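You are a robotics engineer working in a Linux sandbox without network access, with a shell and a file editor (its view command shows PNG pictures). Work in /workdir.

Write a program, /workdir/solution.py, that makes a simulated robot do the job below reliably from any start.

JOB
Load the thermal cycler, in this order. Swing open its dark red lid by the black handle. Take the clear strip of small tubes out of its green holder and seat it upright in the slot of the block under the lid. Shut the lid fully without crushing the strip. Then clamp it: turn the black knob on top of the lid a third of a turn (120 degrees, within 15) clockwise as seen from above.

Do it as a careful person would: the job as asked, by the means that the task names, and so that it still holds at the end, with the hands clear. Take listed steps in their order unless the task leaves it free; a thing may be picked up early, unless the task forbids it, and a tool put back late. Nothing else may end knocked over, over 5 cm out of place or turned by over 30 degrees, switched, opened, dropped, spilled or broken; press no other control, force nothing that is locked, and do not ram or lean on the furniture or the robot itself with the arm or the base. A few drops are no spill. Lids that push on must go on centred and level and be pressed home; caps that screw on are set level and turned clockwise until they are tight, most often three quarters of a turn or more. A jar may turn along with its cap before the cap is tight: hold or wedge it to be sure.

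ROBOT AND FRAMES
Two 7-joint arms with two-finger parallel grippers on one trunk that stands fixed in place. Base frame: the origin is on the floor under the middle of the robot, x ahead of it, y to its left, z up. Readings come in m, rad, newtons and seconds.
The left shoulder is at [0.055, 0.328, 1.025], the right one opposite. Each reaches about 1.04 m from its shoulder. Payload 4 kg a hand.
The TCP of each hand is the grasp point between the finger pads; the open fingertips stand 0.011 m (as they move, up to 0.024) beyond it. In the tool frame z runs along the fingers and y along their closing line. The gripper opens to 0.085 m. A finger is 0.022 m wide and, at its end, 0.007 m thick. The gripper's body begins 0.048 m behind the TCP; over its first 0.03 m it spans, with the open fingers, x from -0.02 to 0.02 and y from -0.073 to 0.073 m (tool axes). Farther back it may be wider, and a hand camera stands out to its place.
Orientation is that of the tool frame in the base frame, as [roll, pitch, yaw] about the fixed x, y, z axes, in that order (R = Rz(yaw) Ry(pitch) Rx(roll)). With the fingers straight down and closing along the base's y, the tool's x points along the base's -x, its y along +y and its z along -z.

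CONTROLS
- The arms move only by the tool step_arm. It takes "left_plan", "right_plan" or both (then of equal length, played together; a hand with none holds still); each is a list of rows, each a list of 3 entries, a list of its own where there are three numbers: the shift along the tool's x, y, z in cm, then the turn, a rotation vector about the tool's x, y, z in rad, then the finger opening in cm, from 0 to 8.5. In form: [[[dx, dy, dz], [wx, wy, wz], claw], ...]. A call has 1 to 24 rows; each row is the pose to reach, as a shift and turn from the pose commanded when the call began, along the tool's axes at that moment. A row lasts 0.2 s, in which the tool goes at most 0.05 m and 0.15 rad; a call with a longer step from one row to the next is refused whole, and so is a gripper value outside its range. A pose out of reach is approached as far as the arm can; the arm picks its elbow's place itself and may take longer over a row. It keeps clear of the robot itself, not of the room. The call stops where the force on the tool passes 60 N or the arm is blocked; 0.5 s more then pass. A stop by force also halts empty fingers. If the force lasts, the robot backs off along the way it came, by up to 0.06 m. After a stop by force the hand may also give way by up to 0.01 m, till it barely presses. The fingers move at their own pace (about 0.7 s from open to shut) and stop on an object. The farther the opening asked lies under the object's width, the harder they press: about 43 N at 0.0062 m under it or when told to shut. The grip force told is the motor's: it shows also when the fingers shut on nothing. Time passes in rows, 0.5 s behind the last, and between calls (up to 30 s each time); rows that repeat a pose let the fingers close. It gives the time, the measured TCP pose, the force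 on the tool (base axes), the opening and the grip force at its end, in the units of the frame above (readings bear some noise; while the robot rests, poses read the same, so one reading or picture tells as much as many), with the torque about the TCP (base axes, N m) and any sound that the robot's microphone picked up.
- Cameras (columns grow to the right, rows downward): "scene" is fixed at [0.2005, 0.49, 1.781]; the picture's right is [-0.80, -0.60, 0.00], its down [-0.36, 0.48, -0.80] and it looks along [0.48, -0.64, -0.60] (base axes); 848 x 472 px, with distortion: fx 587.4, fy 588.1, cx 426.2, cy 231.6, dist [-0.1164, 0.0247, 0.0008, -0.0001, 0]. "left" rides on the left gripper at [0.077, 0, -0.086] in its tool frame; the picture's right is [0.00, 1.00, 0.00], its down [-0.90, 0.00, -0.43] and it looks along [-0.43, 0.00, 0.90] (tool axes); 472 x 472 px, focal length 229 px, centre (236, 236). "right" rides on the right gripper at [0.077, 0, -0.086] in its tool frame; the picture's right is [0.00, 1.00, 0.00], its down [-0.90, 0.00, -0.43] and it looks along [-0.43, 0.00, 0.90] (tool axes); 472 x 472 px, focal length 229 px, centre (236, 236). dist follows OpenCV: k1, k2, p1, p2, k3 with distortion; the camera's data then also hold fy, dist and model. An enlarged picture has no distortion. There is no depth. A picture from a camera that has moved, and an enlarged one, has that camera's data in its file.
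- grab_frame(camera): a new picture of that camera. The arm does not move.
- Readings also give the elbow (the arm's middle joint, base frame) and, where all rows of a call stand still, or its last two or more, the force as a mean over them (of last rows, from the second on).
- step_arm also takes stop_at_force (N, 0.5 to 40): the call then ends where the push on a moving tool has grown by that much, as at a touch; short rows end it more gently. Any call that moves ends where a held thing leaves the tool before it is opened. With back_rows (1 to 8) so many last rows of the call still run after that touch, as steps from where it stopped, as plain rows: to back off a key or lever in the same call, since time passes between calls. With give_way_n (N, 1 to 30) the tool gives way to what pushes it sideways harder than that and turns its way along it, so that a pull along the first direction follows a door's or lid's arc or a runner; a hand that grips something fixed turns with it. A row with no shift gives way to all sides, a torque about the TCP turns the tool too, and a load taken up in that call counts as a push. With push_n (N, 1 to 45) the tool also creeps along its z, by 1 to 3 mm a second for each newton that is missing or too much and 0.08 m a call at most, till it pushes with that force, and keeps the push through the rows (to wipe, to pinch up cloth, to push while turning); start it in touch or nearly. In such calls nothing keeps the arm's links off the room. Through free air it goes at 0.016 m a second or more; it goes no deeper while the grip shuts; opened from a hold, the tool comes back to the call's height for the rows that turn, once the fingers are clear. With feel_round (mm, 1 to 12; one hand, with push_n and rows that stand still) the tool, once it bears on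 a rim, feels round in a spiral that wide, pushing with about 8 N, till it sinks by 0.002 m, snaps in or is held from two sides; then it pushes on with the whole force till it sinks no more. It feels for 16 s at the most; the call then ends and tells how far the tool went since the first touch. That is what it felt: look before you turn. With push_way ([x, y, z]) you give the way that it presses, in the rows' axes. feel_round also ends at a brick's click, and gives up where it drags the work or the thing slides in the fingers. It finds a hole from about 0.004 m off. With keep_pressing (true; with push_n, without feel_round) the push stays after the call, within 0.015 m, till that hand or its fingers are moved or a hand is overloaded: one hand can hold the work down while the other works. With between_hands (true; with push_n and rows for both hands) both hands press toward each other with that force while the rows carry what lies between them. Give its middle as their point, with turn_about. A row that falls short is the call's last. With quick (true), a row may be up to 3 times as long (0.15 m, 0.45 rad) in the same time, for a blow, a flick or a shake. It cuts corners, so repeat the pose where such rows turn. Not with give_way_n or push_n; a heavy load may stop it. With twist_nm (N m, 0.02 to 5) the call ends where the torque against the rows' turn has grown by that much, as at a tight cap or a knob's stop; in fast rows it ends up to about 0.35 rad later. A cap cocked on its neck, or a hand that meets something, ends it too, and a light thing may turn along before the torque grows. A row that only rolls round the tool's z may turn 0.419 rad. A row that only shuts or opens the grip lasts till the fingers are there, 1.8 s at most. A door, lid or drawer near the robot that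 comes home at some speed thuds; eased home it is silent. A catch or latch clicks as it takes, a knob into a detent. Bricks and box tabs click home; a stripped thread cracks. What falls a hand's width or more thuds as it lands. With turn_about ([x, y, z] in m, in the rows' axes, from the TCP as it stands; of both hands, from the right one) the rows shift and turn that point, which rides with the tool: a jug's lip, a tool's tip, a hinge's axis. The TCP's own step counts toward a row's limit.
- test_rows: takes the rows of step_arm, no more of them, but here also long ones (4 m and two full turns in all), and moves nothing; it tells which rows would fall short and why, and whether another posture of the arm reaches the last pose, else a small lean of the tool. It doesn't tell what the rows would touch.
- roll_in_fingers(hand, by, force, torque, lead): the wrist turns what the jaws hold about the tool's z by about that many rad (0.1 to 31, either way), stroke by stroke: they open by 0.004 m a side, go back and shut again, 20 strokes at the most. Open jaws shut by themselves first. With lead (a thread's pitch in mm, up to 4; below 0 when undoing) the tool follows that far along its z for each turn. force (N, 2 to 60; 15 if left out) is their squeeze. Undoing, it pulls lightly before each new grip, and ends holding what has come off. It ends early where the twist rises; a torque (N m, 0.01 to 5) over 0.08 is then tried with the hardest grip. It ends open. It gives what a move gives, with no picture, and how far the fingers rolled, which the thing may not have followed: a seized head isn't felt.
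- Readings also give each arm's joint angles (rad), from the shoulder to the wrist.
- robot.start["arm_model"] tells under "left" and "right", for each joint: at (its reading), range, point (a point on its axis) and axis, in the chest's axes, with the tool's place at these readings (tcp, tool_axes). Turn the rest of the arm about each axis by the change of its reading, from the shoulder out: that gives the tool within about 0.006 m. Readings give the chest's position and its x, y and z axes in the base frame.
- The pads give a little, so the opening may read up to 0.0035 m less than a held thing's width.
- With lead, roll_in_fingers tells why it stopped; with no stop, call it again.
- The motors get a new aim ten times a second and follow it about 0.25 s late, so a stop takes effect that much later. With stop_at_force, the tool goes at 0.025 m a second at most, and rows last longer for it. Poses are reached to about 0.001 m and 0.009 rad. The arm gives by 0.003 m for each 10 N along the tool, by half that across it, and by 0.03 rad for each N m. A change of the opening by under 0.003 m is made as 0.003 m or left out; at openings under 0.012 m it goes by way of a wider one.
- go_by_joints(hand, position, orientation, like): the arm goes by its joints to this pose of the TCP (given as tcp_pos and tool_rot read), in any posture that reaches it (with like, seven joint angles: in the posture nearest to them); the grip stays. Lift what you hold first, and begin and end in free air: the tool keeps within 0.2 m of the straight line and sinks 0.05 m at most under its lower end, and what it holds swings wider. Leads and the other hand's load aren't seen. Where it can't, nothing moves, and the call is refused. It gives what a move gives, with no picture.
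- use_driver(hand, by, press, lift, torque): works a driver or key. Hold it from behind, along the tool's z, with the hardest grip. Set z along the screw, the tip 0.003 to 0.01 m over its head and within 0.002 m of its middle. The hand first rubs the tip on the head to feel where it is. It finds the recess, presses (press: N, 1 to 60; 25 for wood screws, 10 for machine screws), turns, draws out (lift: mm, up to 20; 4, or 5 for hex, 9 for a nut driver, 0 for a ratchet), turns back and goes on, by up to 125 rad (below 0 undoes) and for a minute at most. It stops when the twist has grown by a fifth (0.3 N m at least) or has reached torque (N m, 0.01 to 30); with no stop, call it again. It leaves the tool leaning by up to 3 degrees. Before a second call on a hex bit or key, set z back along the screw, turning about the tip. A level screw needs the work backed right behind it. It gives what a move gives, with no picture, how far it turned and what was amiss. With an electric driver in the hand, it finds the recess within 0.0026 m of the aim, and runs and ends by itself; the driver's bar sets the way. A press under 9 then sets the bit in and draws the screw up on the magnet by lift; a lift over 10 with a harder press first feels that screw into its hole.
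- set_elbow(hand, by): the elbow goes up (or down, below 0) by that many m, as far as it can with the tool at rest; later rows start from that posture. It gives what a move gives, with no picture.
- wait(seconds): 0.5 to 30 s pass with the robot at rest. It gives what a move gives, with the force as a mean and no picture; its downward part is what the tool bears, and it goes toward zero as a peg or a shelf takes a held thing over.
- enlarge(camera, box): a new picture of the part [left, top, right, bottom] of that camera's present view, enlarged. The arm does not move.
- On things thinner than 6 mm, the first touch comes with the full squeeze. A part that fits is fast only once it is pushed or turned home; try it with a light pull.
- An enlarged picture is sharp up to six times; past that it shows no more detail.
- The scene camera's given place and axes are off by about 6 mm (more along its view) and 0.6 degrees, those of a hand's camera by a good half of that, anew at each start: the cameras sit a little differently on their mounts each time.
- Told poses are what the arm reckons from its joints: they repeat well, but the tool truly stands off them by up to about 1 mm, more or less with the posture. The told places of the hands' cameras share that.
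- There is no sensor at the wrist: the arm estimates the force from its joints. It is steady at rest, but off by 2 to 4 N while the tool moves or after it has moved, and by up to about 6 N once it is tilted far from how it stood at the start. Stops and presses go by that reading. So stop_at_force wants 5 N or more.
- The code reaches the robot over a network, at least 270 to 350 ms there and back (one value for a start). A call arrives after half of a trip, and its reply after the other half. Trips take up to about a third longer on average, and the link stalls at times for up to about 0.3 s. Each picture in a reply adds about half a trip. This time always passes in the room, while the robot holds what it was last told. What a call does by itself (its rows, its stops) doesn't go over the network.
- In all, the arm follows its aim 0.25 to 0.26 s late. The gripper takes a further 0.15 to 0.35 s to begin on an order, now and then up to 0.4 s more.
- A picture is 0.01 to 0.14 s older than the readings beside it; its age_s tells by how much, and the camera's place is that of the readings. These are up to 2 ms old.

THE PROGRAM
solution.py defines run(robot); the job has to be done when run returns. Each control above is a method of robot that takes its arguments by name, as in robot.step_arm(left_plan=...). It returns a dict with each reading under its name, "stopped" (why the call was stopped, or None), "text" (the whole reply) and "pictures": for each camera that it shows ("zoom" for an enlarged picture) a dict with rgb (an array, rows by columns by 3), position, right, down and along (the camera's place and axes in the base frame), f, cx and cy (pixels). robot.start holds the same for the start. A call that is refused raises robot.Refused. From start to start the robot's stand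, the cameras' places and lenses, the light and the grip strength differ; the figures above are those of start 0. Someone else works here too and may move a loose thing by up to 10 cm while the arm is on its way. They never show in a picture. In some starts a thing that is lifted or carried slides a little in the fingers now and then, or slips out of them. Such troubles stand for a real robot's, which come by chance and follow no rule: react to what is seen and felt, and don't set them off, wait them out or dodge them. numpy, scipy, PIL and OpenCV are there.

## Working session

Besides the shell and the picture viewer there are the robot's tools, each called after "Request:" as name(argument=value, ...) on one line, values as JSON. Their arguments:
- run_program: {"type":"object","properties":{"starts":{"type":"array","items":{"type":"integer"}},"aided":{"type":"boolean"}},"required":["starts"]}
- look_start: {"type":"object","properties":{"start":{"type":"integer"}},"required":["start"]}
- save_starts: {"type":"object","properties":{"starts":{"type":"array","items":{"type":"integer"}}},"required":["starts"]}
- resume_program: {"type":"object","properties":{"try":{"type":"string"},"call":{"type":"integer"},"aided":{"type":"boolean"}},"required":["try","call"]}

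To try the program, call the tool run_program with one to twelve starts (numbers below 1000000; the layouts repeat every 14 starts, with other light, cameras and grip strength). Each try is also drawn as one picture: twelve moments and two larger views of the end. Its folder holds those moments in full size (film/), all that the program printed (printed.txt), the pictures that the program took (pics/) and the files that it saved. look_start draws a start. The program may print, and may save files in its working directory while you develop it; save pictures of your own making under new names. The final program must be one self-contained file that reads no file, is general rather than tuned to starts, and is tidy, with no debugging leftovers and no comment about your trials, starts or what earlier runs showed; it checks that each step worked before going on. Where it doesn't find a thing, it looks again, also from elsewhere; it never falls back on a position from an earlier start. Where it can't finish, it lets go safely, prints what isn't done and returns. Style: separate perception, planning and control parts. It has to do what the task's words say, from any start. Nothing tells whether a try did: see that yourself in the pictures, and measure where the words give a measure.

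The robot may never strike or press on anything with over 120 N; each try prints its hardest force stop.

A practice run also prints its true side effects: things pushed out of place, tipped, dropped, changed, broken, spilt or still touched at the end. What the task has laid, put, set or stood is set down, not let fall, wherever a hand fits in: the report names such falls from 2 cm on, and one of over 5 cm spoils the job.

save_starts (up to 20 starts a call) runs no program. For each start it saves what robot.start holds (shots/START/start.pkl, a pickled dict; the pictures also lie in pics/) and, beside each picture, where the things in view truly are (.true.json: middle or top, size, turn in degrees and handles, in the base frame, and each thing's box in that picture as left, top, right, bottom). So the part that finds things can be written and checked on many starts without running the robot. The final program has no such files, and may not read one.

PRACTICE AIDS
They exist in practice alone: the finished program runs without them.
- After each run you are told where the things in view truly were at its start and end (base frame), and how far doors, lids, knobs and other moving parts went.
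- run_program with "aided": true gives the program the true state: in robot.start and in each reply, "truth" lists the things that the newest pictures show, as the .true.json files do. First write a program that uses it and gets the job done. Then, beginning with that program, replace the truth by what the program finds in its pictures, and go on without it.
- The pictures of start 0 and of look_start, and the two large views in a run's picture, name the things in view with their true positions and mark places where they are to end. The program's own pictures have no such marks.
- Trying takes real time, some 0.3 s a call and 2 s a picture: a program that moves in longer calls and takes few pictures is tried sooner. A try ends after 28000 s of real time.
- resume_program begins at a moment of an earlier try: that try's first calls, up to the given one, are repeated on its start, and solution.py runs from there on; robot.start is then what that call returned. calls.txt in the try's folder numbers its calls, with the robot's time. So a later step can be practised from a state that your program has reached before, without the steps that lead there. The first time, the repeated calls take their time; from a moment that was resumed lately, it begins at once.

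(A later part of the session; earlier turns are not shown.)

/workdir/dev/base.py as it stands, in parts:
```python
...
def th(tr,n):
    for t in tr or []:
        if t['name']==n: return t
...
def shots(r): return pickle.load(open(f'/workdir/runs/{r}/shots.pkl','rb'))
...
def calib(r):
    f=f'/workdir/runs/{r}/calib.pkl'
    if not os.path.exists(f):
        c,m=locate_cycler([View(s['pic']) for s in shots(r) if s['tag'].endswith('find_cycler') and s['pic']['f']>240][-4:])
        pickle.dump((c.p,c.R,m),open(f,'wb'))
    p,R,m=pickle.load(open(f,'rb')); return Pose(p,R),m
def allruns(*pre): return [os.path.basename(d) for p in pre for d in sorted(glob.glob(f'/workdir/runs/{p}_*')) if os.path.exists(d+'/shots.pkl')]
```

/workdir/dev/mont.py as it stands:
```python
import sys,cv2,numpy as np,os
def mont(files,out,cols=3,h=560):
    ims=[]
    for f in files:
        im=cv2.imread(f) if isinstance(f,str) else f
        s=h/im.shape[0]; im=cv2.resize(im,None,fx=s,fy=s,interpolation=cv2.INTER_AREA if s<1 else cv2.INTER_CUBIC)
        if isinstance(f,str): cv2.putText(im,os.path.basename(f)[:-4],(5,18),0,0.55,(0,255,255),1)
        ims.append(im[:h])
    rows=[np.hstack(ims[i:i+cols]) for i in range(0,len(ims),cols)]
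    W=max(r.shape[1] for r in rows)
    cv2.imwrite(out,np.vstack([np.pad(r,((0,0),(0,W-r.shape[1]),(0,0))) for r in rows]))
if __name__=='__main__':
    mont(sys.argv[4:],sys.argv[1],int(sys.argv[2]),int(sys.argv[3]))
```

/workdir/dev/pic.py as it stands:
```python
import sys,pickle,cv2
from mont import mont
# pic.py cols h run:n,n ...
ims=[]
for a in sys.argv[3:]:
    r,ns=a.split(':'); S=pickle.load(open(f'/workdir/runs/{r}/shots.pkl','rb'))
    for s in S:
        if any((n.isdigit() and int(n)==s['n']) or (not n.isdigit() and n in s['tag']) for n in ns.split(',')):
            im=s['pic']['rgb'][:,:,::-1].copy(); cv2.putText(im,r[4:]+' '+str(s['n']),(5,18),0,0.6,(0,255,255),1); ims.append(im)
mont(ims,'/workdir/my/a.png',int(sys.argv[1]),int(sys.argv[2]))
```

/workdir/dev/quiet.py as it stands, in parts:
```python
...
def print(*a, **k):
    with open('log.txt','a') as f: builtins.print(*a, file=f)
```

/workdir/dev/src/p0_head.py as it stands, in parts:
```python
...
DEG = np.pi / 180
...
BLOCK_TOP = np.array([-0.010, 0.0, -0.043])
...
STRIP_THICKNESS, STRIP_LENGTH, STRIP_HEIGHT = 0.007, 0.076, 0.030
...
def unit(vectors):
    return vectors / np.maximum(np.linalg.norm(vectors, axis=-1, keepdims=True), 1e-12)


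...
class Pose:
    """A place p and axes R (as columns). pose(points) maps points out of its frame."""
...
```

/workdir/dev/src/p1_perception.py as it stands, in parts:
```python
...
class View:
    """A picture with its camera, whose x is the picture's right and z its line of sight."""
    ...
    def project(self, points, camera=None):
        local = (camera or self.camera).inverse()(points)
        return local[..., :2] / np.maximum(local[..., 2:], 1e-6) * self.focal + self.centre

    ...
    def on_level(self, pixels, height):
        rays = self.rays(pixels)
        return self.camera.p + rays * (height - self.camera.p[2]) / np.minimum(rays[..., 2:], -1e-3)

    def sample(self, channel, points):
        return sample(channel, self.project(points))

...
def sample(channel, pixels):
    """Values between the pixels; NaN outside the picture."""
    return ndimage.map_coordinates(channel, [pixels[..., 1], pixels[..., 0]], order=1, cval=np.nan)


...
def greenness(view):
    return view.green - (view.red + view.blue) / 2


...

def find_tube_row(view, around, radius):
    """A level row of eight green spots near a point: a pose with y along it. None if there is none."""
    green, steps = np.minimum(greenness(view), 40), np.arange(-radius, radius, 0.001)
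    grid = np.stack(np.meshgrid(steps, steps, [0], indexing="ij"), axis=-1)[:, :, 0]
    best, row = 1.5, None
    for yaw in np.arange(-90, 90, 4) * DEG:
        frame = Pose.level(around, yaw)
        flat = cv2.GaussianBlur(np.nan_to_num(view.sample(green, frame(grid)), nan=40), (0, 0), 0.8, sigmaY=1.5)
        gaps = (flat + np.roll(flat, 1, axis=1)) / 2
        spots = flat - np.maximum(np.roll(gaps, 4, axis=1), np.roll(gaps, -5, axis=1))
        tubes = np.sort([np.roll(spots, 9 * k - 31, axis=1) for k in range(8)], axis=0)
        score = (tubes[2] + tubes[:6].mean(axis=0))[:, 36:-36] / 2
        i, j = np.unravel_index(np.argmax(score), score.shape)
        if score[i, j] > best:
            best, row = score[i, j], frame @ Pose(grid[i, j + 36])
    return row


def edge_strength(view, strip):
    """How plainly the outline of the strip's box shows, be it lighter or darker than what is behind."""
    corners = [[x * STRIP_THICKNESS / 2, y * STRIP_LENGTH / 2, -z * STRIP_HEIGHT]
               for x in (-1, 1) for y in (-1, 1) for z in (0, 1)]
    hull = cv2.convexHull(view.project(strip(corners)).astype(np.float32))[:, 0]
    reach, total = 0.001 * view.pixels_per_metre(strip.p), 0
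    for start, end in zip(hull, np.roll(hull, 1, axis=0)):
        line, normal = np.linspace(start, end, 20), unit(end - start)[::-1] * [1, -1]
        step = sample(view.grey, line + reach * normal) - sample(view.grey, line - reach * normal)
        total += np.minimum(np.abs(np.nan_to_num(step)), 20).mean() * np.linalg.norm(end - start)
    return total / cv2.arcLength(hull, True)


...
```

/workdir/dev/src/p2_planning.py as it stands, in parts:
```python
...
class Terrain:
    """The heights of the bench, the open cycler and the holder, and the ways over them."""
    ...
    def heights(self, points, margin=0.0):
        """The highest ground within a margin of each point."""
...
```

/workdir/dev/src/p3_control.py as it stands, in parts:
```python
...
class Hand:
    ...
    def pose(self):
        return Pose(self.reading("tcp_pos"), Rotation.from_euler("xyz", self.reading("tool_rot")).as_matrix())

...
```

Request:
run_program(starts=[1,2,3,5,7,8], aided=true)

```text
start 1: the program ran to its end; ended at 133 s after 62 calls; force stops 0; side effects: strip was dropped, not set down; picture: runs/021_start1/film.png
truly, at the start (base frame, m): cycler lid middle [0.899, 0.09, 1.078], turned to -0.0 degrees (shut 0.0, open 95.0); reaction tube strip middle [0.61, -0.15, 0.929], turned -90.0 degrees; cycler clamp knob middle [0.9, 0.09, 1.108], turned to 0.0 degrees (shut 0.0, open 120.0); cuvette middle [0.64, 0.332, 0.939], turned -90.0 degrees; cuvette middle [0.64, 0.368, 0.939], turned -90.0 degrees; cuvette middle [0.64, 0.296, 0.939], turned -90.0 degrees; cuvette middle [0.64, 0.404, 0.939], turned -90.0 degrees; cuvette rack middle [0.64, 0.35, 0.921], turned -90.0 degrees; strip holder middle [0.61, -0.15, 0.917], turned -90.0 degrees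; cycler cycles dial middle [0.693, 0.17, 0.981], turned to 0.0 degrees (shut 0.0, open 120.0); photometer power switch middle [0.696, 0.53, 0.97], turned to 7.0 degrees (shut -7.0, open 7.0); cycler start button middle [0.702, 0.095, 0.98], slid to -0.0 (shut 0.0, open 0.004); gel tank lid middle [0.795, -0.35, 0.976], turned to -0.0 degrees (shut 0.0, open 105.0)
truly, at the end (base frame, m): cycler lid middle [1.021, 0.09, 1.168], turned to 77.0 degrees (shut 0.0, open 95.0); reaction tube strip middle [0.813, -0.085, 0.948], turned 22.0 degrees; cycler block top [0.89, 0.09, 1.043], turned -90.0 degrees; cycler cycles dial middle [0.693, 0.17, 0.981], turned to 0.0 degrees (shut 0.0, open 120.0); cycler start button middle [0.702, 0.095, 0.98], slid to -0.0 (shut 0.0, open 0.004); cycler stop button middle [0.702, 0.045, 0.98], slid to -0.0 (shut 0.0, open 0.004); cycler power switch middle [0.703, -0.008, 0.983], turned to 7.0 degrees (shut -7.0, open 7.0); cuvette middle [0.64, 0.296, 0.939], turned -90.0 degrees; cuvette middle [0.64, 0.332, 0.939], turned -90.0 degrees
truly, parts that move: cycler lid turns from 0 (shut) to 95 (open) degrees: -0 at the start, -0 to 77.1 on the way, 77 at the end; cycler clamp knob turns from 0 (shut) to 120 (open) degrees: 0 at the start, 0 to 0 on the way, 0 at the end; cycler cycles dial turns from 0 (shut) to 120 (open) degrees: 0 at the start, 0 to 0 on the way, 0 at the end; photometer power switch turns from -7 (shut) to 7 (open) degrees: 7 at the start, 7 to 7 on the way, 7 at the end; cycler start button slides from 0 (shut) to 4 (open) mm: -0 at the start, -0 to -0 on the way, -0 at the end; gel tank lid turns from 0 (shut) to 105 (open) degrees: -0 at the start, -0 to -0 on the way, -0 at the end; cycler stop button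 slides from 0 (shut) to 4 (open) mm: -0 at the start, -0 to -0 on the way, -0 at the end; cycler power switch turns from -7 (shut) to 7 (open) degrees: 7 at the start, 7 to 7 on the way, 7 at the end
Stopped: the strip lies where neither hand can take it. Not done: seat the strip, shut the lid, turn the knob, clear the hand.

start 2: the program ran to its end; ended at 187 s after 94 calls; force stops 0; side effects: none; picture: runs/021_start2/film.png
truly, at the start (base frame, m): cycler lid middle [0.899, 0.14, 1.078], turned to -0.0 degrees (shut 0.0, open 95.0); reaction tube strip middle [0.61, -0.1, 0.929], turned -90.0 degrees; cycler clamp knob middle [0.9, 0.14, 1.108], turned to 0.0 degrees (shut 0.0, open 120.0); cuvette middle [0.64, 0.346, 0.939], turned -90.0 degrees; cuvette middle [0.64, 0.382, 0.939], turned -90.0 degrees; cuvette middle [0.64, 0.418, 0.939], turned -90.0 degrees; cuvette rack middle [0.64, 0.4, 0.921], turned -90.0 degrees; cuvette middle [0.64, 0.454, 0.939], turned -90.0 degrees; cycler cycles dial middle [0.693, 0.22, 0.981], turned to 0.0 degrees (shut 0.0, open 120.0); strip holder middle [0.61, -0.1, 0.917], turned -90.0 degrees; gel tank volts dial middle [0.77, -0.425, 0.985], turned to 0.0 degrees (shut 0.0, open 120.0); photometer power switch middle [0.696, 0.58, 0.97], turned to 7.0 degrees (shut -7.0, open 7.0); gel tank lid middle [0.795, -0.3, 0.976], turned to -0.0 degrees (shut 0.0, open 105.0)
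truly, at the end (base frame, m): cycler lid middle [0.899, 0.14, 1.078], turned to -0.0 degrees (shut 0.0, open 95.0); reaction tube strip middle [0.89, 0.14, 1.058], turned -90.0 degrees; cycler block top [0.89, 0.14, 1.043], turned -90.0 degrees; cycler clamp knob middle [0.9, 0.14, 1.108], turned to 120.0 degrees (shut 0.0, open 120.0); cycler start button middle [0.702, 0.145, 0.98], slid to -0.0 (shut 0.0, open 0.004); cycler stop button middle [0.702, 0.095, 0.98], slid to -0.0 (shut 0.0, open 0.004); cycler cycles dial middle [0.693, 0.22, 0.981], turned to 0.0 degrees (shut 0.0, open 120.0); cycler power switch middle [0.703, 0.042, 0.983], turned to 7.0 degrees (shut -7.0, open 7.0); thermal cycler middle [0.86, 0.14, 0.982], turned -90.0 degrees; cuvette middle [0.64, 0.346, 0.939], turned -90.0 degrees; cuvette middle [0.64, 0.382, 0.939], turned -90.0 degrees; tip box lid middle [0.95, 0.35, 0.962], turned -82.0 degrees; strip holder middle [0.61, -0.1, 0.917], turned -90.0 degrees; cuvette middle [0.64, 0.418, 0.939], turned -90.0 degrees; cuvette rack middle [0.64, 0.4, 0.921], turned -90.0 degrees; glass beaker middle [0.9, -0.11, 0.965], turned -90.0 degrees
truly, parts that move: cycler lid turns from 0 (shut) to 95 (open) degrees: -0 at the start, -0 to 79 on the way, -0 at the end; cycler clamp knob turns from 0 (shut) to 120 (open) degrees: 0 at the start, 0 to 120 on the way, 120 at the end; cycler cycles dial turns from 0 (shut) to 120 (open) degrees: 0 at the start, 0 to 0 on the way, 0 at the end; gel tank volts dial turns from 0 (shut) to 120 (open) degrees: 0 at the start, 0 to 0 on the way, 0 at the end; photometer power switch turns from -7 (shut) to 7 (open) degrees: 7 at the start, 7 to 7 on the way, 7 at the end; gel tank lid turns from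 0 (shut) to 105 (open) degrees: -0 at the start, -0 to -0 on the way, -0 at the end; cycler power switch turns from -7 (shut) to 7 (open) degrees: 7 at the start, 7 to 7 on the way, 7 at the end; cycler start button slides from 0 (shut) to 4 (open) mm: -0 at the start, -0 to -0 on the way, -0 at the end
The strip is seated, and the lid is shut and clamped.

start 3: the program ran to its end; ended at 310 s after 128 calls; force stops 0; side effects: none; picture: runs/021_start3/film.png
truly, at the start (base frame, m): cycler lid middle [0.849, 0.09, 1.078], turned to -0.0 degrees (shut 0.0, open 95.0); reaction tube strip middle [0.56, -0.15, 0.929], turned -90.0 degrees; cycler clamp knob middle [0.85, 0.09, 1.108], turned to 0.0 degrees (shut 0.0, open 120.0); cuvette middle [0.59, 0.332, 0.939], turned -90.0 degrees; cuvette middle [0.59, 0.368, 0.939], turned -90.0 degrees; cuvette middle [0.59, 0.296, 0.939], turned -90.0 degrees; cuvette middle [0.59, 0.404, 0.939], turned -90.0 degrees; cuvette rack middle [0.59, 0.35, 0.921], turned -90.0 degrees; strip holder middle [0.56, -0.15, 0.917], turned -90.0 degrees; cycler cycles dial middle [0.643, 0.17, 0.981], turned to 0.0 degrees (shut 0.0, open 120.0); cycler start button middle [0.652, 0.095, 0.98], slid to -0.0 (shut 0.0, open 0.004); gel tank volts dial middle [0.72, -0.475, 0.985], turned to 0.0 degrees (shut 0.0, open 120.0); gel tank lid middle [0.745, -0.35, 0.976], turned to -0.0 degrees (shut 0.0, open 105.0); cycler stop button middle [0.652, 0.045, 0.98], slid to -0.0 (shut 0.0, open 0.004); gel tank run button middle [0.72, -0.54, 0.978], slid to -0.0 (shut 0.0, open 0.004)
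truly, at the end (base frame, m): cycler lid middle [0.849, 0.09, 1.078], turned to -0.0 degrees (shut 0.0, open 95.0); reaction tube strip middle [0.838, 0.09, 1.058], turned 90.0 degrees; cycler block top [0.84, 0.09, 1.043], turned -90.0 degrees; cycler clamp knob middle [0.85, 0.09, 1.108], turned to 120.0 degrees (shut 0.0, open 120.0); cycler start button middle [0.652, 0.095, 0.98], slid to -0.0 (shut 0.0, open 0.004); cycler stop button middle [0.652, 0.045, 0.98], slid to -0.0 (shut 0.0, open 0.004); cycler cycles dial middle [0.643, 0.17, 0.981], turned to 0.0 degrees (shut 0.0, open 120.0); cycler power switch middle [0.653, -0.008, 0.983], turned to 7.0 degrees (shut -7.0, open 7.0); thermal cycler middle [0.81, 0.09, 0.982], turned -90.0 degrees; tip box lid middle [0.9, 0.3, 0.962], turned -82.0 degrees; strip holder middle [0.56, -0.15, 0.917], turned -90.0 degrees; glass beaker middle [0.85, -0.16, 0.965], turned -90.0 degrees; gel tray middle [0.59, -0.71, 0.925], turned -90.0 degrees
truly, parts that move: cycler lid turns from 0 (shut) to 95 (open) degrees: -0 at the start, -0 to 77.9 on the way, -0 at the end; cycler clamp knob turns from 0 (shut) to 120 (open) degrees: 0 at the start, 0 to 120 on the way, 120 at the end; cycler cycles dial turns from 0 (shut) to 120 (open) degrees: 0 at the start, 0 to 0 on the way, 0 at the end; cycler start button slides from 0 (shut) to 4 (open) mm: -0 at the start, -0 to -0 on the way, -0 at the end; gel tank volts dial turns from 0 (shut) to 120 (open) degrees: 0 at the start, 0 to 0 on the way, 0 at the end; gel tank lid turns from 0 (shut) to 105 (open) degrees: -0 at the start, -0 to -0 on the way, -0 at the end; cycler stop button slides from 0 (shut) to 4 (open) mm: -0 at the start, -0 to -0 on the way, -0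 at the end; gel tank run button slides from 0 (shut) to 4 (open) mm: -0 at the start, -0 to -0 on the way, -0 at the end
The strip is seated, and the lid is shut and clamped.

start 5: the program ran to its end; ended at 287 s after 125 calls; force stops 0; side effects: none; picture: runs/021_start5/film.png
truly, at the start (base frame, m): cycler lid middle [0.899, 0.14, 1.078], turned to -0.0 degrees (shut 0.0, open 95.0); reaction tube strip middle [0.61, -0.1, 0.929], turned -90.0 degrees; cycler clamp knob middle [0.9, 0.14, 1.108], turned to 0.0 degrees (shut 0.0, open 120.0); cuvette middle [0.64, 0.346, 0.939], turned -90.0 degrees; cuvette middle [0.64, 0.382, 0.939], turned -90.0 degrees; cuvette middle [0.64, 0.418, 0.939], turned -90.0 degrees; cuvette rack middle [0.64, 0.4, 0.921], turned -90.0 degrees; cuvette middle [0.64, 0.454, 0.939], turned -90.0 degrees; cycler cycles dial middle [0.693, 0.22, 0.981], turned to 0.0 degrees (shut 0.0, open 120.0); strip holder middle [0.61, -0.1, 0.917], turned -90.0 degrees; cycler start button middle [0.702, 0.145, 0.98], slid to -0.0 (shut 0.0, open 0.004); gel tank volts dial middle [0.77, -0.425, 0.985], turned to 0.0 degrees (shut 0.0, open 120.0); cycler stop button middle [0.702, 0.095, 0.98], slid to -0.0 (shut 0.0, open 0.004); photometer power switch middle [0.696, 0.58, 0.97], turned to 7.0 degrees (shut -7.0, open 7.0); gel tank lid middle [0.795, -0.3, 0.976], turned to -0.0 degrees (shut 0.0, open 105.0)
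truly, at the end (base frame, m): cycler lid middle [0.899, 0.14, 1.078], turned to -0.0 degrees (shut 0.0, open 95.0); reaction tube strip middle [0.889, 0.141, 1.058], turned -90.0 degrees; cycler block top [0.89, 0.14, 1.043], turned -90.0 degrees; cycler clamp knob middle [0.9, 0.14, 1.108], turned to 119.9 degrees (shut 0.0, open 120.0); cycler start button middle [0.702, 0.145, 0.98], slid to -0.0 (shut 0.0, open 0.004); cycler stop button middle [0.702, 0.095, 0.98], slid to -0.0 (shut 0.0, open 0.004); cycler cycles dial middle [0.693, 0.22, 0.981], turned to 0.0 degrees (shut 0.0, open 120.0); cycler power switch middle [0.703, 0.042, 0.983], turned to 7.0 degrees (shut -7.0, open 7.0); thermal cycler middle [0.86, 0.14, 0.982], turned -90.0 degrees; cuvette middle [0.64, 0.346, 0.939], turned -90.0 degrees; cuvette middle [0.64, 0.382, 0.939], turned -90.0 degrees; tip box lid middle [0.95, 0.35, 0.962], turned -82.0 degrees; strip holder middle [0.61, -0.1, 0.917], turned -90.0 degrees; cuvette rack middle [0.64, 0.4, 0.921], turned -90.0 degrees; glass beaker middle [0.9, -0.11, 0.965], turned -90.0 degrees; gel tray middle [0.64, -0.66, 0.925], turned -90.0 degrees
truly, parts that move: cycler lid turns from 0 (shut) to 95 (open) degrees: -0 at the start, -0 to 77.7 on the way, -0 at the end; cycler clamp knob turns from 0 (shut) to 120 (open) degrees: 0 at the start, 0 to 120 on the way, 119.9 at the end; cycler cycles dial turns from 0 (shut) to 120 (open) degrees: 0 at the start, 0 to 0 on the way, 0 at the end; cycler start button slides from 0 (shut) to 4 (open) mm: -0 at the start, -0 to -0 on the way, -0 at the end; gel tank volts dial turns from 0 (shut) to 120 (open) degrees: 0 at the start, 0 to 0 on the way, 0 at the end; cycler stop button slides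 from 0 (shut) to 4 (open) mm: -0 at the start, -0 to -0 on the way, -0 at the end; photometer power switch turns from -7 (shut) to 7 (open) degrees: 7 at the start, 7 to 7 on the way, 7 at the end; gel tank lid turns from 0 (shut) to 105 (open) degrees: -0 at the start, -0 to -0 on the way, -0 at the end
The strip is seated, and the lid is shut and clamped.

start 7: the program ran to its end; ended at 645 s after 203 calls; force stops 0; side effects: none; picture: runs/021_start7/film.png
truly, at the start (base frame, m): cycler lid middle [0.899, 0.09, 1.078], turned to -0.0 degrees (shut 0.0, open 95.0); reaction tube strip middle [0.61, -0.15, 0.929], turned -90.0 degrees; cycler clamp knob middle [0.9, 0.09, 1.108], turned to 0.0 degrees (shut 0.0, open 120.0); cuvette middle [0.64, 0.332, 0.939], turned -90.0 degrees; cuvette middle [0.64, 0.368, 0.939], turned -90.0 degrees; cuvette middle [0.64, 0.296, 0.939], turned -90.0 degrees; cuvette middle [0.64, 0.404, 0.939], turned -90.0 degrees; cuvette rack middle [0.64, 0.35, 0.921], turned -90.0 degrees; strip holder middle [0.61, -0.15, 0.917], turned -90.0 degrees; cycler cycles dial middle [0.693, 0.17, 0.981], turned to 0.0 degrees (shut 0.0, open 120.0); photometer power switch middle [0.696, 0.53, 0.97], turned to 7.0 degrees (shut -7.0, open 7.0); cycler start button middle [0.702, 0.095, 0.98], slid to -0.0 (shut 0.0, open 0.004); gel tank volts dial middle [0.77, -0.475, 0.985], turned to 0.0 degrees (shut 0.0, open 120.0); gel tank lid middle [0.795, -0.35, 0.976], turned to -0.0 degrees (shut 0.0, open 105.0)
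truly, at the end (base frame, m): cycler lid middle [1.021, 0.09, 1.168], turned to 77.1 degrees (shut 0.0, open 95.0); reaction tube strip middle [0.804, -0.153, 0.925], turned 94.0 degrees; cycler block top [0.89, 0.09, 1.043], turned -90.0 degrees; cycler cycles dial middle [0.693, 0.17, 0.981], turned to 0.0 degrees (shut 0.0, open 120.0); cycler start button middle [0.702, 0.095, 0.98], slid to -0.0 (shut 0.0, open 0.004); cycler stop button middle [0.702, 0.045, 0.98], slid to -0.0 (shut 0.0, open 0.004); cycler power switch middle [0.703, -0.008, 0.983], turned to 7.0 degrees (shut -7.0, open 7.0); cuvette middle [0.64, 0.296, 0.939], turned -90.0 degrees; cuvette middle [0.64, 0.332, 0.939], turned -90.0 degrees
truly, parts that move: cycler lid turns from 0 (shut) to 95 (open) degrees: -0 at the start, -0 to 77.1 on the way, 77.1 at the end; cycler clamp knob turns from 0 (shut) to 120 (open) degrees: 0 at the start, 0 to 0 on the way, 0 at the end; cycler cycles dial turns from 0 (shut) to 120 (open) degrees: 0 at the start, 0 to 0 on the way, 0 at the end; photometer power switch turns from -7 (shut) to 7 (open) degrees: 7 at the start, 7 to 7 on the way, 7 at the end; cycler start button slides from 0 (shut) to 4 (open) mm: -0 at the start, -0 to -0 on the way, -0 at the end; gel tank volts dial turns from 0 (shut) to 120 (open) degrees: 0 at the start, 0 to 0 on the way, 0 at the end; gel tank lid turns from 0 (shut) to 105 (open) degrees: -0 at the start, -0 to -0 on the way, -0 at the end; cycler stop button slides from 0 (shut) to 4 (open) mm: -0 at the start, -0 to -0 on the way, -0 at the end
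Stopped: the strip could not be seated. Not done: seat the strip, shut the lid, turn the knob, clear the hand.

start 8: the program ran to its end; ended at 498 s after 189 calls; force stops 0; side effects: none; picture: runs/021_start8/film.png
truly, at the start (base frame, m): cycler lid middle [0.899, 0.14, 1.078], turned to -0.0 degrees (shut 0.0, open 95.0); reaction tube strip middle [0.61, -0.1, 0.929], turned -90.0 degrees; cycler clamp knob middle [0.9, 0.14, 1.108], turned to 0.0 degrees (shut 0.0, open 120.0); cuvette middle [0.64, 0.346, 0.939], turned -90.0 degrees; cuvette middle [0.64, 0.382, 0.939], turned -90.0 degrees; cuvette middle [0.64, 0.418, 0.939], turned -90.0 degrees; cuvette rack middle [0.64, 0.4, 0.921], turned -90.0 degrees; cuvette middle [0.64, 0.454, 0.939], turned -90.0 degrees; cycler cycles dial middle [0.693, 0.22, 0.981], turned to 0.0 degrees (shut 0.0, open 120.0); strip holder middle [0.61, -0.1, 0.917], turned -90.0 degrees; cycler start button middle [0.702, 0.145, 0.98], slid to -0.0 (shut 0.0, open 0.004); gel tank volts dial middle [0.77, -0.425, 0.985], turned to 0.0 degrees (shut 0.0, open 120.0); cycler stop button middle [0.702, 0.095, 0.98], slid to -0.0 (shut 0.0, open 0.004); photometer power switch middle [0.696, 0.58, 0.97], turned to 7.0 degrees (shut -7.0, open 7.0); gel tank lid middle [0.795, -0.3, 0.976], turned to -0.0 degrees (shut 0.0, open 105.0)
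truly, at the end (base frame, m): cycler lid middle [0.899, 0.14, 1.078], turned to -0.0 degrees (shut 0.0, open 95.0); reaction tube strip middle [0.89, 0.14, 1.058], turned -91.0 degrees; cycler block top [0.89, 0.14, 1.043], turned -90.0 degrees; cycler clamp knob middle [0.9, 0.14, 1.108], turned to 120.0 degrees (shut 0.0, open 120.0); cycler start button middle [0.702, 0.145, 0.98], slid to -0.0 (shut 0.0, open 0.004); cycler stop button middle [0.702, 0.095, 0.98], slid to -0.0 (shut 0.0, open 0.004); cycler cycles dial middle [0.693, 0.22, 0.981], turned to 0.0 degrees (shut 0.0, open 120.0); cycler power switch middle [0.703, 0.042, 0.983], turned to 7.0 degrees (shut -7.0, open 7.0); thermal cycler middle [0.86, 0.14, 0.982], turned -90.0 degrees; cuvette middle [0.64, 0.346, 0.939], turned -90.0 degrees; cuvette middle [0.64, 0.382, 0.939], turned -90.0 degrees; strip holder middle [0.61, -0.1, 0.917], turned -90.0 degrees; cuvette middle [0.64, 0.418, 0.939], turned -90.0 degrees; cuvette rack middle [0.64, 0.4, 0.921], turned -90.0 degrees; glass beaker middle [0.9, -0.11, 0.965], turned -90.0 degrees; gel tray middle [0.64, -0.66, 0.925], turned -90.0 degrees
truly, parts that move: cycler lid turns from 0 (shut) to 95 (open) degrees: -0 at the start, -0 to 78.4 on the way, -0 at the end; cycler clamp knob turns from 0 (shut) to 120 (open) degrees: 0 at the start, 0 to 120 on the way, 120 at the end; cycler cycles dial turns from 0 (shut) to 120 (open) degrees: 0 at the start, 0 to 0 on the way, 0 at the end; cycler start button slides from 0 (shut) to 4 (open) mm: -0 at the start, -0 to -0 on the way, -0 at the end; gel tank volts dial turns from 0 (shut) to 120 (open) degrees: 0 at the start, 0 to 0 on the way, 0 at the end; cycler stop button slides from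 0 (shut) to 4 (open) mm: -0 at the start, -0 to -0 on the way, -0 at the end; photometer power switch turns from -7 (shut) to 7 (open) degrees: 7 at the start, 7 to 7 on the way, 7 at the end; gel tank lid turns from 0 (shut) to 105 (open) degrees: -0 at the start, -0 to -0 on the way, -0 at the end
The strip is seated, and the lid is shut and clamped.
```

```bash
cd /workdir/dev; cat > lg3 <<'E'
#!/bin/bash
# very short log after the first drop
./lg2 $1 | awk '/DROP/{on=1} /shut_lid/{exit} on' | sed 's/make_move\///; s/find_strip\///' | grep -v 'change_to\|stand_off\|release\|strip_on_block\|locate_strip None' | sed 's/ F \[[^]]*\]//; s/ from \[.*//' | cut -c1-130
E
chmod +x lg3; echo == 1; ./lg3 021_start1; echo == 7; ./lg3 021_start7 | head -32
```

```text
== 1
##### DROP at row 16 of 23
38 seat/carry_to l t73 [ 827.4 -21.3 1108.7] w 85.2 0.0 heard: thud
 = find_tube_row None
 = find_tube_row None
 = find_tube_row None
 = find_tube_row None
57 strip_near ([0.813, -0.085, 0.948], 22.0, 90)
 = settled middle [694.2 197.5 930.2] up [-0.59, 0.01, 0.81]
 = next_move None
61 let_go l t130 [ 549.9 150.1 1300.6] w 85.2 0.0 
62 let_go l t133 [ 508.8 149.7 1329.2] w 85.2 0.1 
== 7
##### DROP at row 15 of 23
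37 seat/carry_to l t74 [ 816.6 -43.1 1107. ] w 85.1 0.1 
44 strip_near ([0.804, -0.153, 0.925], 94.0, 180)
 = settled middle [ 794.5 -155.4 933.8] up [-0.91, -0.06, 0.41]
 = next_move MOVE left w0.076 sk0 e4.91 grip [ 777. -156.6 953.8] z[ 0.8 0.1 -0.6] x[0.6 0. 0.8] goal [ 808.5 81.5 1041.1] up[-0.9
49 pick_up l t117 [ 776.5 -157. 952.9] w 85.1 0.3 
50 pick_up l t118 [ 776.7 -156.8 953.2] w 72.1 0.1 
51 pick_up l t120 [ 776.7 -157. 983.1] w 72.1 0.0 
58 strip_near ([0.804, -0.153, 0.925], 94.0, 180)
 = settled middle [ 794. -155.1 934.4] up [-0.91, -0.07, 0.41]
 = next_move MOVE left w0.076 sk0 e4.91 grip [ 776.5 -156.4 954.4] z[ 0.8 0.1 -0.6] x[0.6 0. 0.8] goal [ 808.5 81.5 1041.1] up[-0.
63 pick_up l t169 [ 777.3 -155.5 953.2] w 85.1 0.0 
64 pick_up l t170 [ 777.1 -155.6 953.7] w 72.1 0.1 
65 pick_up l t172 [ 776.4 -156.2 983.7] w 72.1 0.0 
72 strip_near ([0.804, -0.153, 0.925], 94.0, 180)
 = settled middle [ 794.6 -155. 935.2] up [-0.86, -0.06, 0.5]
 = next_move MOVE left w0.076 sk0 e5.13 grip [ 779.3 -156.2 956.6] z[ 0.8 0.1 -0.6] x[0.6 0. 0.8] goal [ 808.5 81.5 1041.1] up[-0.
77 pick_up l t218 [ 778.8 -156.2 955.9] w 85.1 0.0 
78 pick_up l t219 [ 778.8 -156.3 956.1] w 72.1 0.1 
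79 pick_up l t221 [ 778.3 -157. 985.3] w 72.1 0.1 
86 strip_near ([0.804, -0.153, 0.925], 94.0, 180)
 = settled middle [ 794.7 -155.2 935. ] up [-0.86, -0.06, 0.5]
 = next_move MOVE left w0.076 sk0 e5.12 grip [ 779.3 -156.4 956.4] z[ 0.8 0.1 -0.6] x[0.6 0. 0.8] goal [ 808.5 81.5 1041.1] up[-0.
91 pick_up l t272 [ 779.2 -156.4 956.4] w 85.1 0.1 
92 pick_up l t274 [ 779.1 -156.6 956.6] w 72.1 0.1 
93 pick_up l t275 [ 779.5 -156.4 986.5] w 72.1 0.1 
100 strip_near ([0.804, -0.153, 0.925], 94.0, 180)
 = settled middle [ 794.5 -155.2 935.6] up [-0.86, -0.06, 0.5]
 = next_move MOVE left w0.076 sk0 e5.13 grip [ 779.2 -156.3 957. ] z[ 0.8 0.1 -0.6] x[0.6 0. 0.8] goal [ 808.5 81.5 1041.1] up[-0.
105 pick_up l t320 [ 778.5 -156.9 955.9] w 85.1 0.1 
106 pick_up l t321 [ 778.5 -156.8 955.8] w 72.1 0.1 
107 pick_up l t323 [ 778.8 -156.6 986.8] w 72.1 0.1 
```

```bash
cd /workdir/dev; grep enlarge ../runs/021_start1/log.txt | tail -9 | cut -c1-100 | sed 's/load_strip.make_move.//'; python pic.py 4 330 021_start1:40,42,49,51 020_start3:50,52,54 021_start7:44
```

```text
42 find_strip/strip_near enlarge left ([0.813, -0.085, 0.948], 22.0, 90)
44 find_strip/strip_on_block enlarge left ([0.813, -0.085, 0.948], 22.0, 90)
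46 find_strip/strip_on_block enlarge left ([0.813, -0.085, 0.948], 22.0, 90)
48 find_strip/strip_near enlarge left ([0.813, -0.085, 0.948], 22.0, 90)
50 find_strip/strip_near enlarge left ([0.813, -0.085, 0.948], 22.0, 90)
52 find_strip/strip_near enlarge left ([0.813, -0.085, 0.948], 22.0, 90)
53 find_strip/strip_near enlarge left ([0.813, -0.085, 0.948], 22.0, 90)
55 find_strip/strip_near enlarge left ([0.813, -0.085, 0.948], 22.0, 90)
57 find_strip/strip_near enlarge left ([0.813, -0.085, 0.948], 22.0, 90)
```

```bash
cd /workdir/dev; grep enlarge ../runs/020_start3/log.txt | tail -6 | cut -c1-100 | sed 's/load_strip.make_move.//'; python pic.py 4 330 021_start1:40,48,50,52 020_start3:49,52,54 021_start7:44
```

```text
45 find_strip/strip_on_block enlarge left ([0.77, -0.19, 0.948], 89.0, 90)
47 find_strip/strip_near enlarge left ([0.77, -0.19, 0.948], 89.0, 90)
49 find_strip/strip_near enlarge left ([0.77, -0.19, 0.948], 89.0, 90)
50 find_strip/strip_near enlarge left ([0.77, -0.19, 0.948], 89.0, 90)
52 find_strip/strip_near enlarge left ([0.77, -0.19, 0.948], 89.0, 90)
54 find_strip/strip_near enlarge left ([0.77, -0.19, 0.948], 89.0, 90)
```

View /workdir/my/a.png

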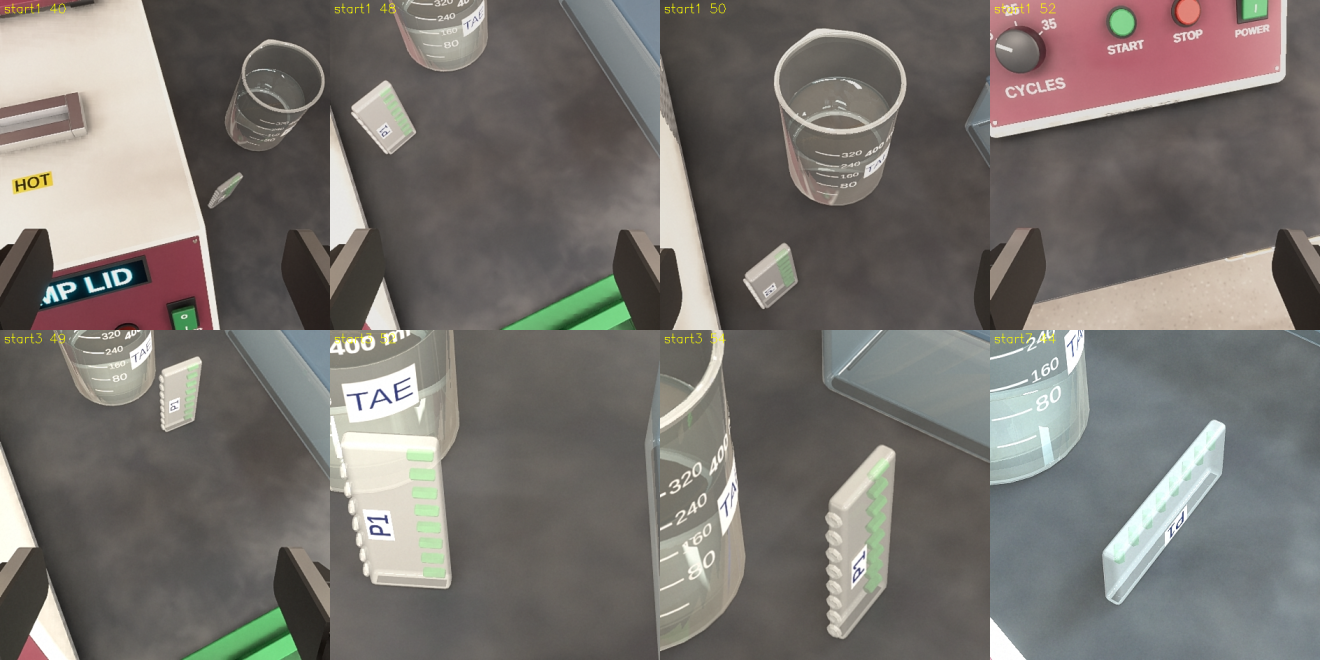

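```bash
cd /workdir/dev; python - <<'E'
def rep(a,b):
    global s
    assert s.count(a)==1,(a,s.count(a))
    s=s.replace(a,b)
p='src/p1_perception.py'; s=open(p).read()
i=s.index('def find_tube_row'); j=s.index('def edge_strength')
s=s[:i]+'''def best_tube_row(view, green, plane, half_width, half_length):
    """The plainest row of eight green spots along y in a plane: its score and its pose."""
    steps = [np.arange(-half, half, 0.001) for half in (half_width, half_length)]
    grid = np.stack(np.meshgrid(*steps, [0], indexing="ij"), axis=-1)[:, :, 0]
    flat = cv2.GaussianBlur(np.nan_to_num(view.sample(green, plane(grid)), nan=40), (0, 0), 0.8, sigmaY=1.5)
    gaps = (flat + np.roll(flat, 1, axis=1)) / 2
    spots = flat - np.maximum(np.roll(gaps, 4, axis=1), np.roll(gaps, -5, axis=1))
    tubes = np.sort([np.roll(spots, 9 * k - 31, axis=1) for k in range(8)], axis=0)
    score = (tubes[2] + tubes[:6].mean(axis=0))[:, 36:-36] / 2
    i, j = np.unravel_index(np.argmax(score), score.shape)
    return score[i, j], plane @ Pose(grid[i, j + 36])


def find_tube_row(view, ground, radius):
    """The rough pose of the liquid in a strip near this point on the ground, with y along it. Or None."""
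    green = np.minimum(greenness(view), 40)
    level = [best_tube_row(view, green, Pose.level(ground + 0.008 * Z, yaw), radius, radius)
             for yaw in np.arange(-90, 90, 4) * DEG]
    facing = Pose.level(ground + STRIP_LENGTH / 2 * Z, np.arctan2(*view.camera.R[1::-1, 2]))
    on_end = [best_tube_row(view, green, facing @ Pose(ahead * X, np.c_[Y, Z, X]), radius, 0.040)
              for ahead in np.arange(-radius, radius, 0.002)]
    score, row = max(level + on_end, key=lambda found: found[0])
    return row if score > 1.5 else None


'''+s[j:]
open(p,'w').write(s)
E
cat > t_row.py <<'E'
from base import *
for r in allruns(*sys.argv[1:]):
    c,m=calib(r); T=Terrain(c,c@Pose(BLOCK_TOP),Pose(c([-0.29,-0.24,-0.172]))); seen=set()
    for s in shots(r):
        if not s['tag'].endswith('strip_near') or s['pic']['f']>800: continue
        v=View(s['pic'],m); t=th(s['truth'],'reaction tube strip')
        g=v.on_level([236,236],1.04); g=g if abs(T.heights(g)-1.04)<0.02 else v.on_level([236,236],T.bench)
        key=tuple((g*30).round())+tuple(t['centre'] if t else [])
        if key in seen: continue
        seen.add(key)
        green=np.minimum(greenness(v),40); radius=0.16
        a=max([best_tube_row(v,green,Pose.level(g+0.008*Z,y),radius,radius) for y in np.arange(-90,90,4)*DEG],key=lambda f:f[0])
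        facing=Pose.level(g+0.038*Z,np.arctan2(*v.camera.R[1::-1,2]))
        b=max([best_tube_row(v,green,facing@Pose(d*X,np.c_[Y,Z,X]),radius,0.04) for d in np.arange(-radius,radius,0.002)],key=lambda f:f[0])
        tc=np.array(t['centre']) if t else np.zeros(3); u=v.project(tc); vis=np.all((u>20)&(u<450))
        print(r[:3],r[9:],s['n'],'vis' if vis else '---',tc[2],t and t['tilt'],'level %.1f d%.0f'%(a[0],1000*np.linalg.norm(a[1].p-tc)),'end %.1f d%.0f'%(b[0],1000*np.linalg.norm(b[1].p-tc)),'elev %.0f'%(np.arcsin(-unit(tc-v.camera.p)[2])/DEG))
E
time python t_row.py 020 021
```

```text
020 1 40 vis 0.913 90 level 0.4 d222 end 0.1 d207 elev 75
020 1 42 --- 0.913 90 level 0.8 d223 end 0.2 d250 elev 64
020 1 48 vis 0.913 90 level 18.7 d12 end 0.1 d84 elev 68
020 2 39 vis 1.043 90 level 13.7 d10 end 0.2 d175 elev 68
020 2 55 vis 0.913 90 level 23.6 d10 end 0.5 d133 elev 70
020 2 70 vis 0.913 90 level 18.1 d9 end 0.1 d59 elev 67
020 3 39 --- 0.948 90 level 1.1 d280 end 0.2 d176 elev 58
020 3 41 --- 0.948 90 level 0.8 d325 end 0.3 d308 elev 50
020 3 47 vis 0.948 90 level 0.3 d79 end 0.2 d121 elev 72
020 3 49 vis 0.948 90 level 6.4 d55 end 14.5 d11 elev 54
020 4 39 vis 0.925 0 level 1.2 d260 end 0.2 d231 elev 65
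020 4 41 --- 0.925 0 level 1.0 d267 end 0.2 d354 elev 56
020 4 47 vis 0.925 0 level 18.3 d6 end 0.3 d71 elev 60
021 1 40 vis 0.948 90 level 0.3 d188 end 0.1 d130 elev 73
021 1 42 --- 0.948 90 level 0.3 d231 end 0.1 d208 elev 62
021 1 48 vis 0.948 90 level 0.7 d67 end 7.9 d7 elev 59
021 1 50 vis 0.948 90 level 0.3 d278 end 0.3 d15 elev 74
021 1 52 --- 0.948 90 level 5.4 d296 end 0.1 d242 elev 33
021 2 39 vis 1.055 0 level 6.1 d7 end 0.1 d69 elev 71
021 3 39 vis 1.043 90 level 17.5 d11 end 0.3 d77 elev 66
021 3 52 vis 0.913 90 level 0.2 d146 end 0.1 d177 elev 69
021 3 70 vis 0.913 90 level 22.4 d11 end 0.1 d57 elev 74
021 5 39 vis 0.913 90 level 1.2 d237 end 0.2 d219 elev 70
021 5 41 --- 0.913 90 level 0.8 d275 end 0.2 d331 elev 61
021 5 47 --- 0.913 90 level 1.0 d50 end 0.2 d227 elev 82
021 5 49 vis 0.913 90 level 12.1 d12 end 0.3 d70 elev 71
021 5 67 vis 0.913 90 level 23.2 d13 end 0.9 d150 elev 69
021 7 39 vis 0.925 180 level 0.3 d193 end 0.2 d185 elev 60
021 7 53 vis 0.925 180 level 8.2 d13 end 0.3 d82 elev 65
021 7 123 vis 0.925 180 level 7.1 d11 end 0.3 d96 elev 67
021 8 40 vis 0.913 90 level 0.3 d337 end 0.1 d208 elev 59
021 8 42 --- 0.913 90 level 0.7 d365 end 0.1 d397 elev 51
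021 8 48 vis 0.913 90 level 20.5 d9 end 0.1 d134 elev 53
021 8 61 vis 0.913 90 level 19.2 d10 end 0.1 d86 elev 67
021 8 131 vis 0.913 90 level 18.2 d10 end 0.1 d91 elev 69
real	1m1.679s
user	0m56.484s
sys	0m4.212s
```

```bash
cd /workdir/dev; ls; cat build.sh; wc -l src/*; cat src/p0_head.py
```

```text
base.py
build.sh
e1.py
e2.py
e3.py
e4.py
e5.py
e6.py
e7.py
e8.py
e9.py
hook.py
kin.py
lg
lg2
lg3
lib0.py
lq
mont.py
mounts.pkl
old
pic.py
quiet.py
rec.py
shots.py
src
t.py
t_all.py
t_cmp.py
t_comb.py
t_cover.py
t_crop.py
t_cyc.py
t_dims.py
t_fall.py
t_hdims.py
t_ik.py
t_j.py
t_j2.py
t_lid.py
t_plan.py
t_route.py
t_row.py
t_wrist.py
#!/bin/bash
cd /workdir/dev; cat src/p*.py "$@" > ../solution.py; python -c "import ast;ast.parse(open('/workdir/solution.py').read())"; wc -l ../solution.py
  117 src/p0_head.py
  406 src/p1_perception.py
  273 src/p2_planning.py
   78 src/p3_control.py
  361 src/p4_job.py
 1235 total
"""Load a thermal cycler: open its lid, seat the tube strip, shut the lid, turn the clamp knob.

The left hand does the work; the right one only fetches a strip that has fallen out of its reach.
Lengths are in m, angles in rad and forces in N. Each thing has a frame of its own, with x away
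from its front, y to its left and z up.
"""
from collections import namedtuple
from itertools import product

import cv2
import numpy as np
from scipy import ndimage
from scipy.optimize import least_squares, minimize
from scipy.spatial.transform import Rotation

X, Y, Z = np.eye(3)
DEG = np.pi / 180

# The cycler, from the foot of the knob on its shut lid.
KNOB_RADIUS, KNOB_HEIGHT = 0.0234, 0.0226
HANDLE = np.array([-0.1374, 0.0, -0.0215])
HANDLE_RADIUS, HANDLE_HALF_WIDTH = 0.0043, 0.045
HINGE = np.array([0.116, 0.0, -0.051])
BLOCK_TOP = np.array([-0.010, 0.0, -0.043])
DECK_LEVEL, BENCH_LEVEL = -0.057, -0.187
BODY_FRONT, DECK_FRONT, OPEN_LID_FRONT, BODY_BACK, BODY_HALF_WIDTH = -0.24, -0.132, 0.05, 0.16, 0.13
CONTROLS_TOP, CONTROLS_HALF = np.array([-0.20, 0.0, -0.098]), np.array([0.022, 0.115])

# The block and the holder, each from the top of the rim round its slot.
BLOCK_HALF = np.array([0.0175, 0.051])
SLOT_DEPTH = 0.011
HOLDER_HALF, HOLDER_RIM_HALF, HOLDER_HEIGHT = np.array([0.0346, 0.0518]), np.array([0.0175, 0.0518]), 0.015

# The strip, from the middle of its top. Its eight tubes have pale caps and hold a green liquid.
STRIP_THICKNESS, STRIP_LENGTH, STRIP_HEIGHT = 0.007, 0.076, 0.030
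TUBE_PITCH, CAP_LEVEL, LIQUID_LEVEL = 0.009, 0.0015, -0.0235
STRIP_POINTS = np.array(list(product((-0.5, 0.5), np.linspace(-0.5, 0.5, 9), np.linspace(-1, 0, 7)))) \
    * [STRIP_THICKNESS, STRIP_LENGTH, STRIP_HEIGHT]


class Unfinished(Exception):
    """The job cannot go on."""


# ------------------------------------------------------------------------------ geometry

def turn(vector):
    return Rotation.from_rotvec(np.asarray(vector, float)).as_matrix()


def rotation_vector(axes):
    return Rotation.from_matrix(axes).as_rotvec()


def unit(vectors):
    return vectors / np.maximum(np.linalg.norm(vectors, axis=-1, keepdims=True), 1e-12)


def wrap(angle, period=2 * np.pi):
    return (angle + period / 2) % period - period / 2


class Pose:
    """A place p and axes R (as columns). pose(points) maps points out of its frame."""

    def __init__(self, p=(0, 0, 0), R=np.eye(3)):
        self.p, self.R = np.array(p, float), np.array(R, float)

    @staticmethod
    def level(p, yaw):
        return Pose(p, turn(yaw * Z))

    def __call__(self, points):
        return np.asarray(points, float) @ self.R.T + self.p

    def __matmul__(self, other):
        return Pose(self(other.p), self.R @ other.R)

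    def inverse(self):
        return Pose(-self.R.T @ self.p, self.R.T)

    def shifted(self, by):
        return Pose(self.p + by, self.R)

    def nudged(self, by):
        """Moved by six numbers in its own axes: a shift and a rotation vector."""
        return self @ Pose(by[:3], turn(by[3:]))

    def way_to(self, other):
        """The six numbers that nudge this pose onto the other."""
        step = self.inverse() @ other
        return np.r_[step.p, rotation_vector(step.R)]

    @property
    def yaw(self):
        return np.arctan2(-self.R[0, 1], self.R[1, 1])


def lid_pose(cycler, angle):
    return cycler @ Pose(HINGE, turn(angle * Y)) @ Pose(-HINGE)


def seated_in(slot):
    """The pose of a strip that stands on the floor of this slot."""
    return slot @ Pose((STRIP_HEIGHT - SLOT_DEPTH) * Z)


def is_upright(strip):
    return strip.R[2, 2] > np.cos(25 * DEG)


def stands_in(strip, slot):
    """Whether the strip stands on the floor of this slot, either way round. It may lean a little there."""
    ways = [seated_in(slot @ Pose.level([0, 0, 0], flip)).way_to(strip) for flip in (0, np.pi)]
    return any(np.all(np.abs(way) < [0.006, 0.004, 0.005, 3 * DEG, 10 * DEG, 6 * DEG]) for way in ways)
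```

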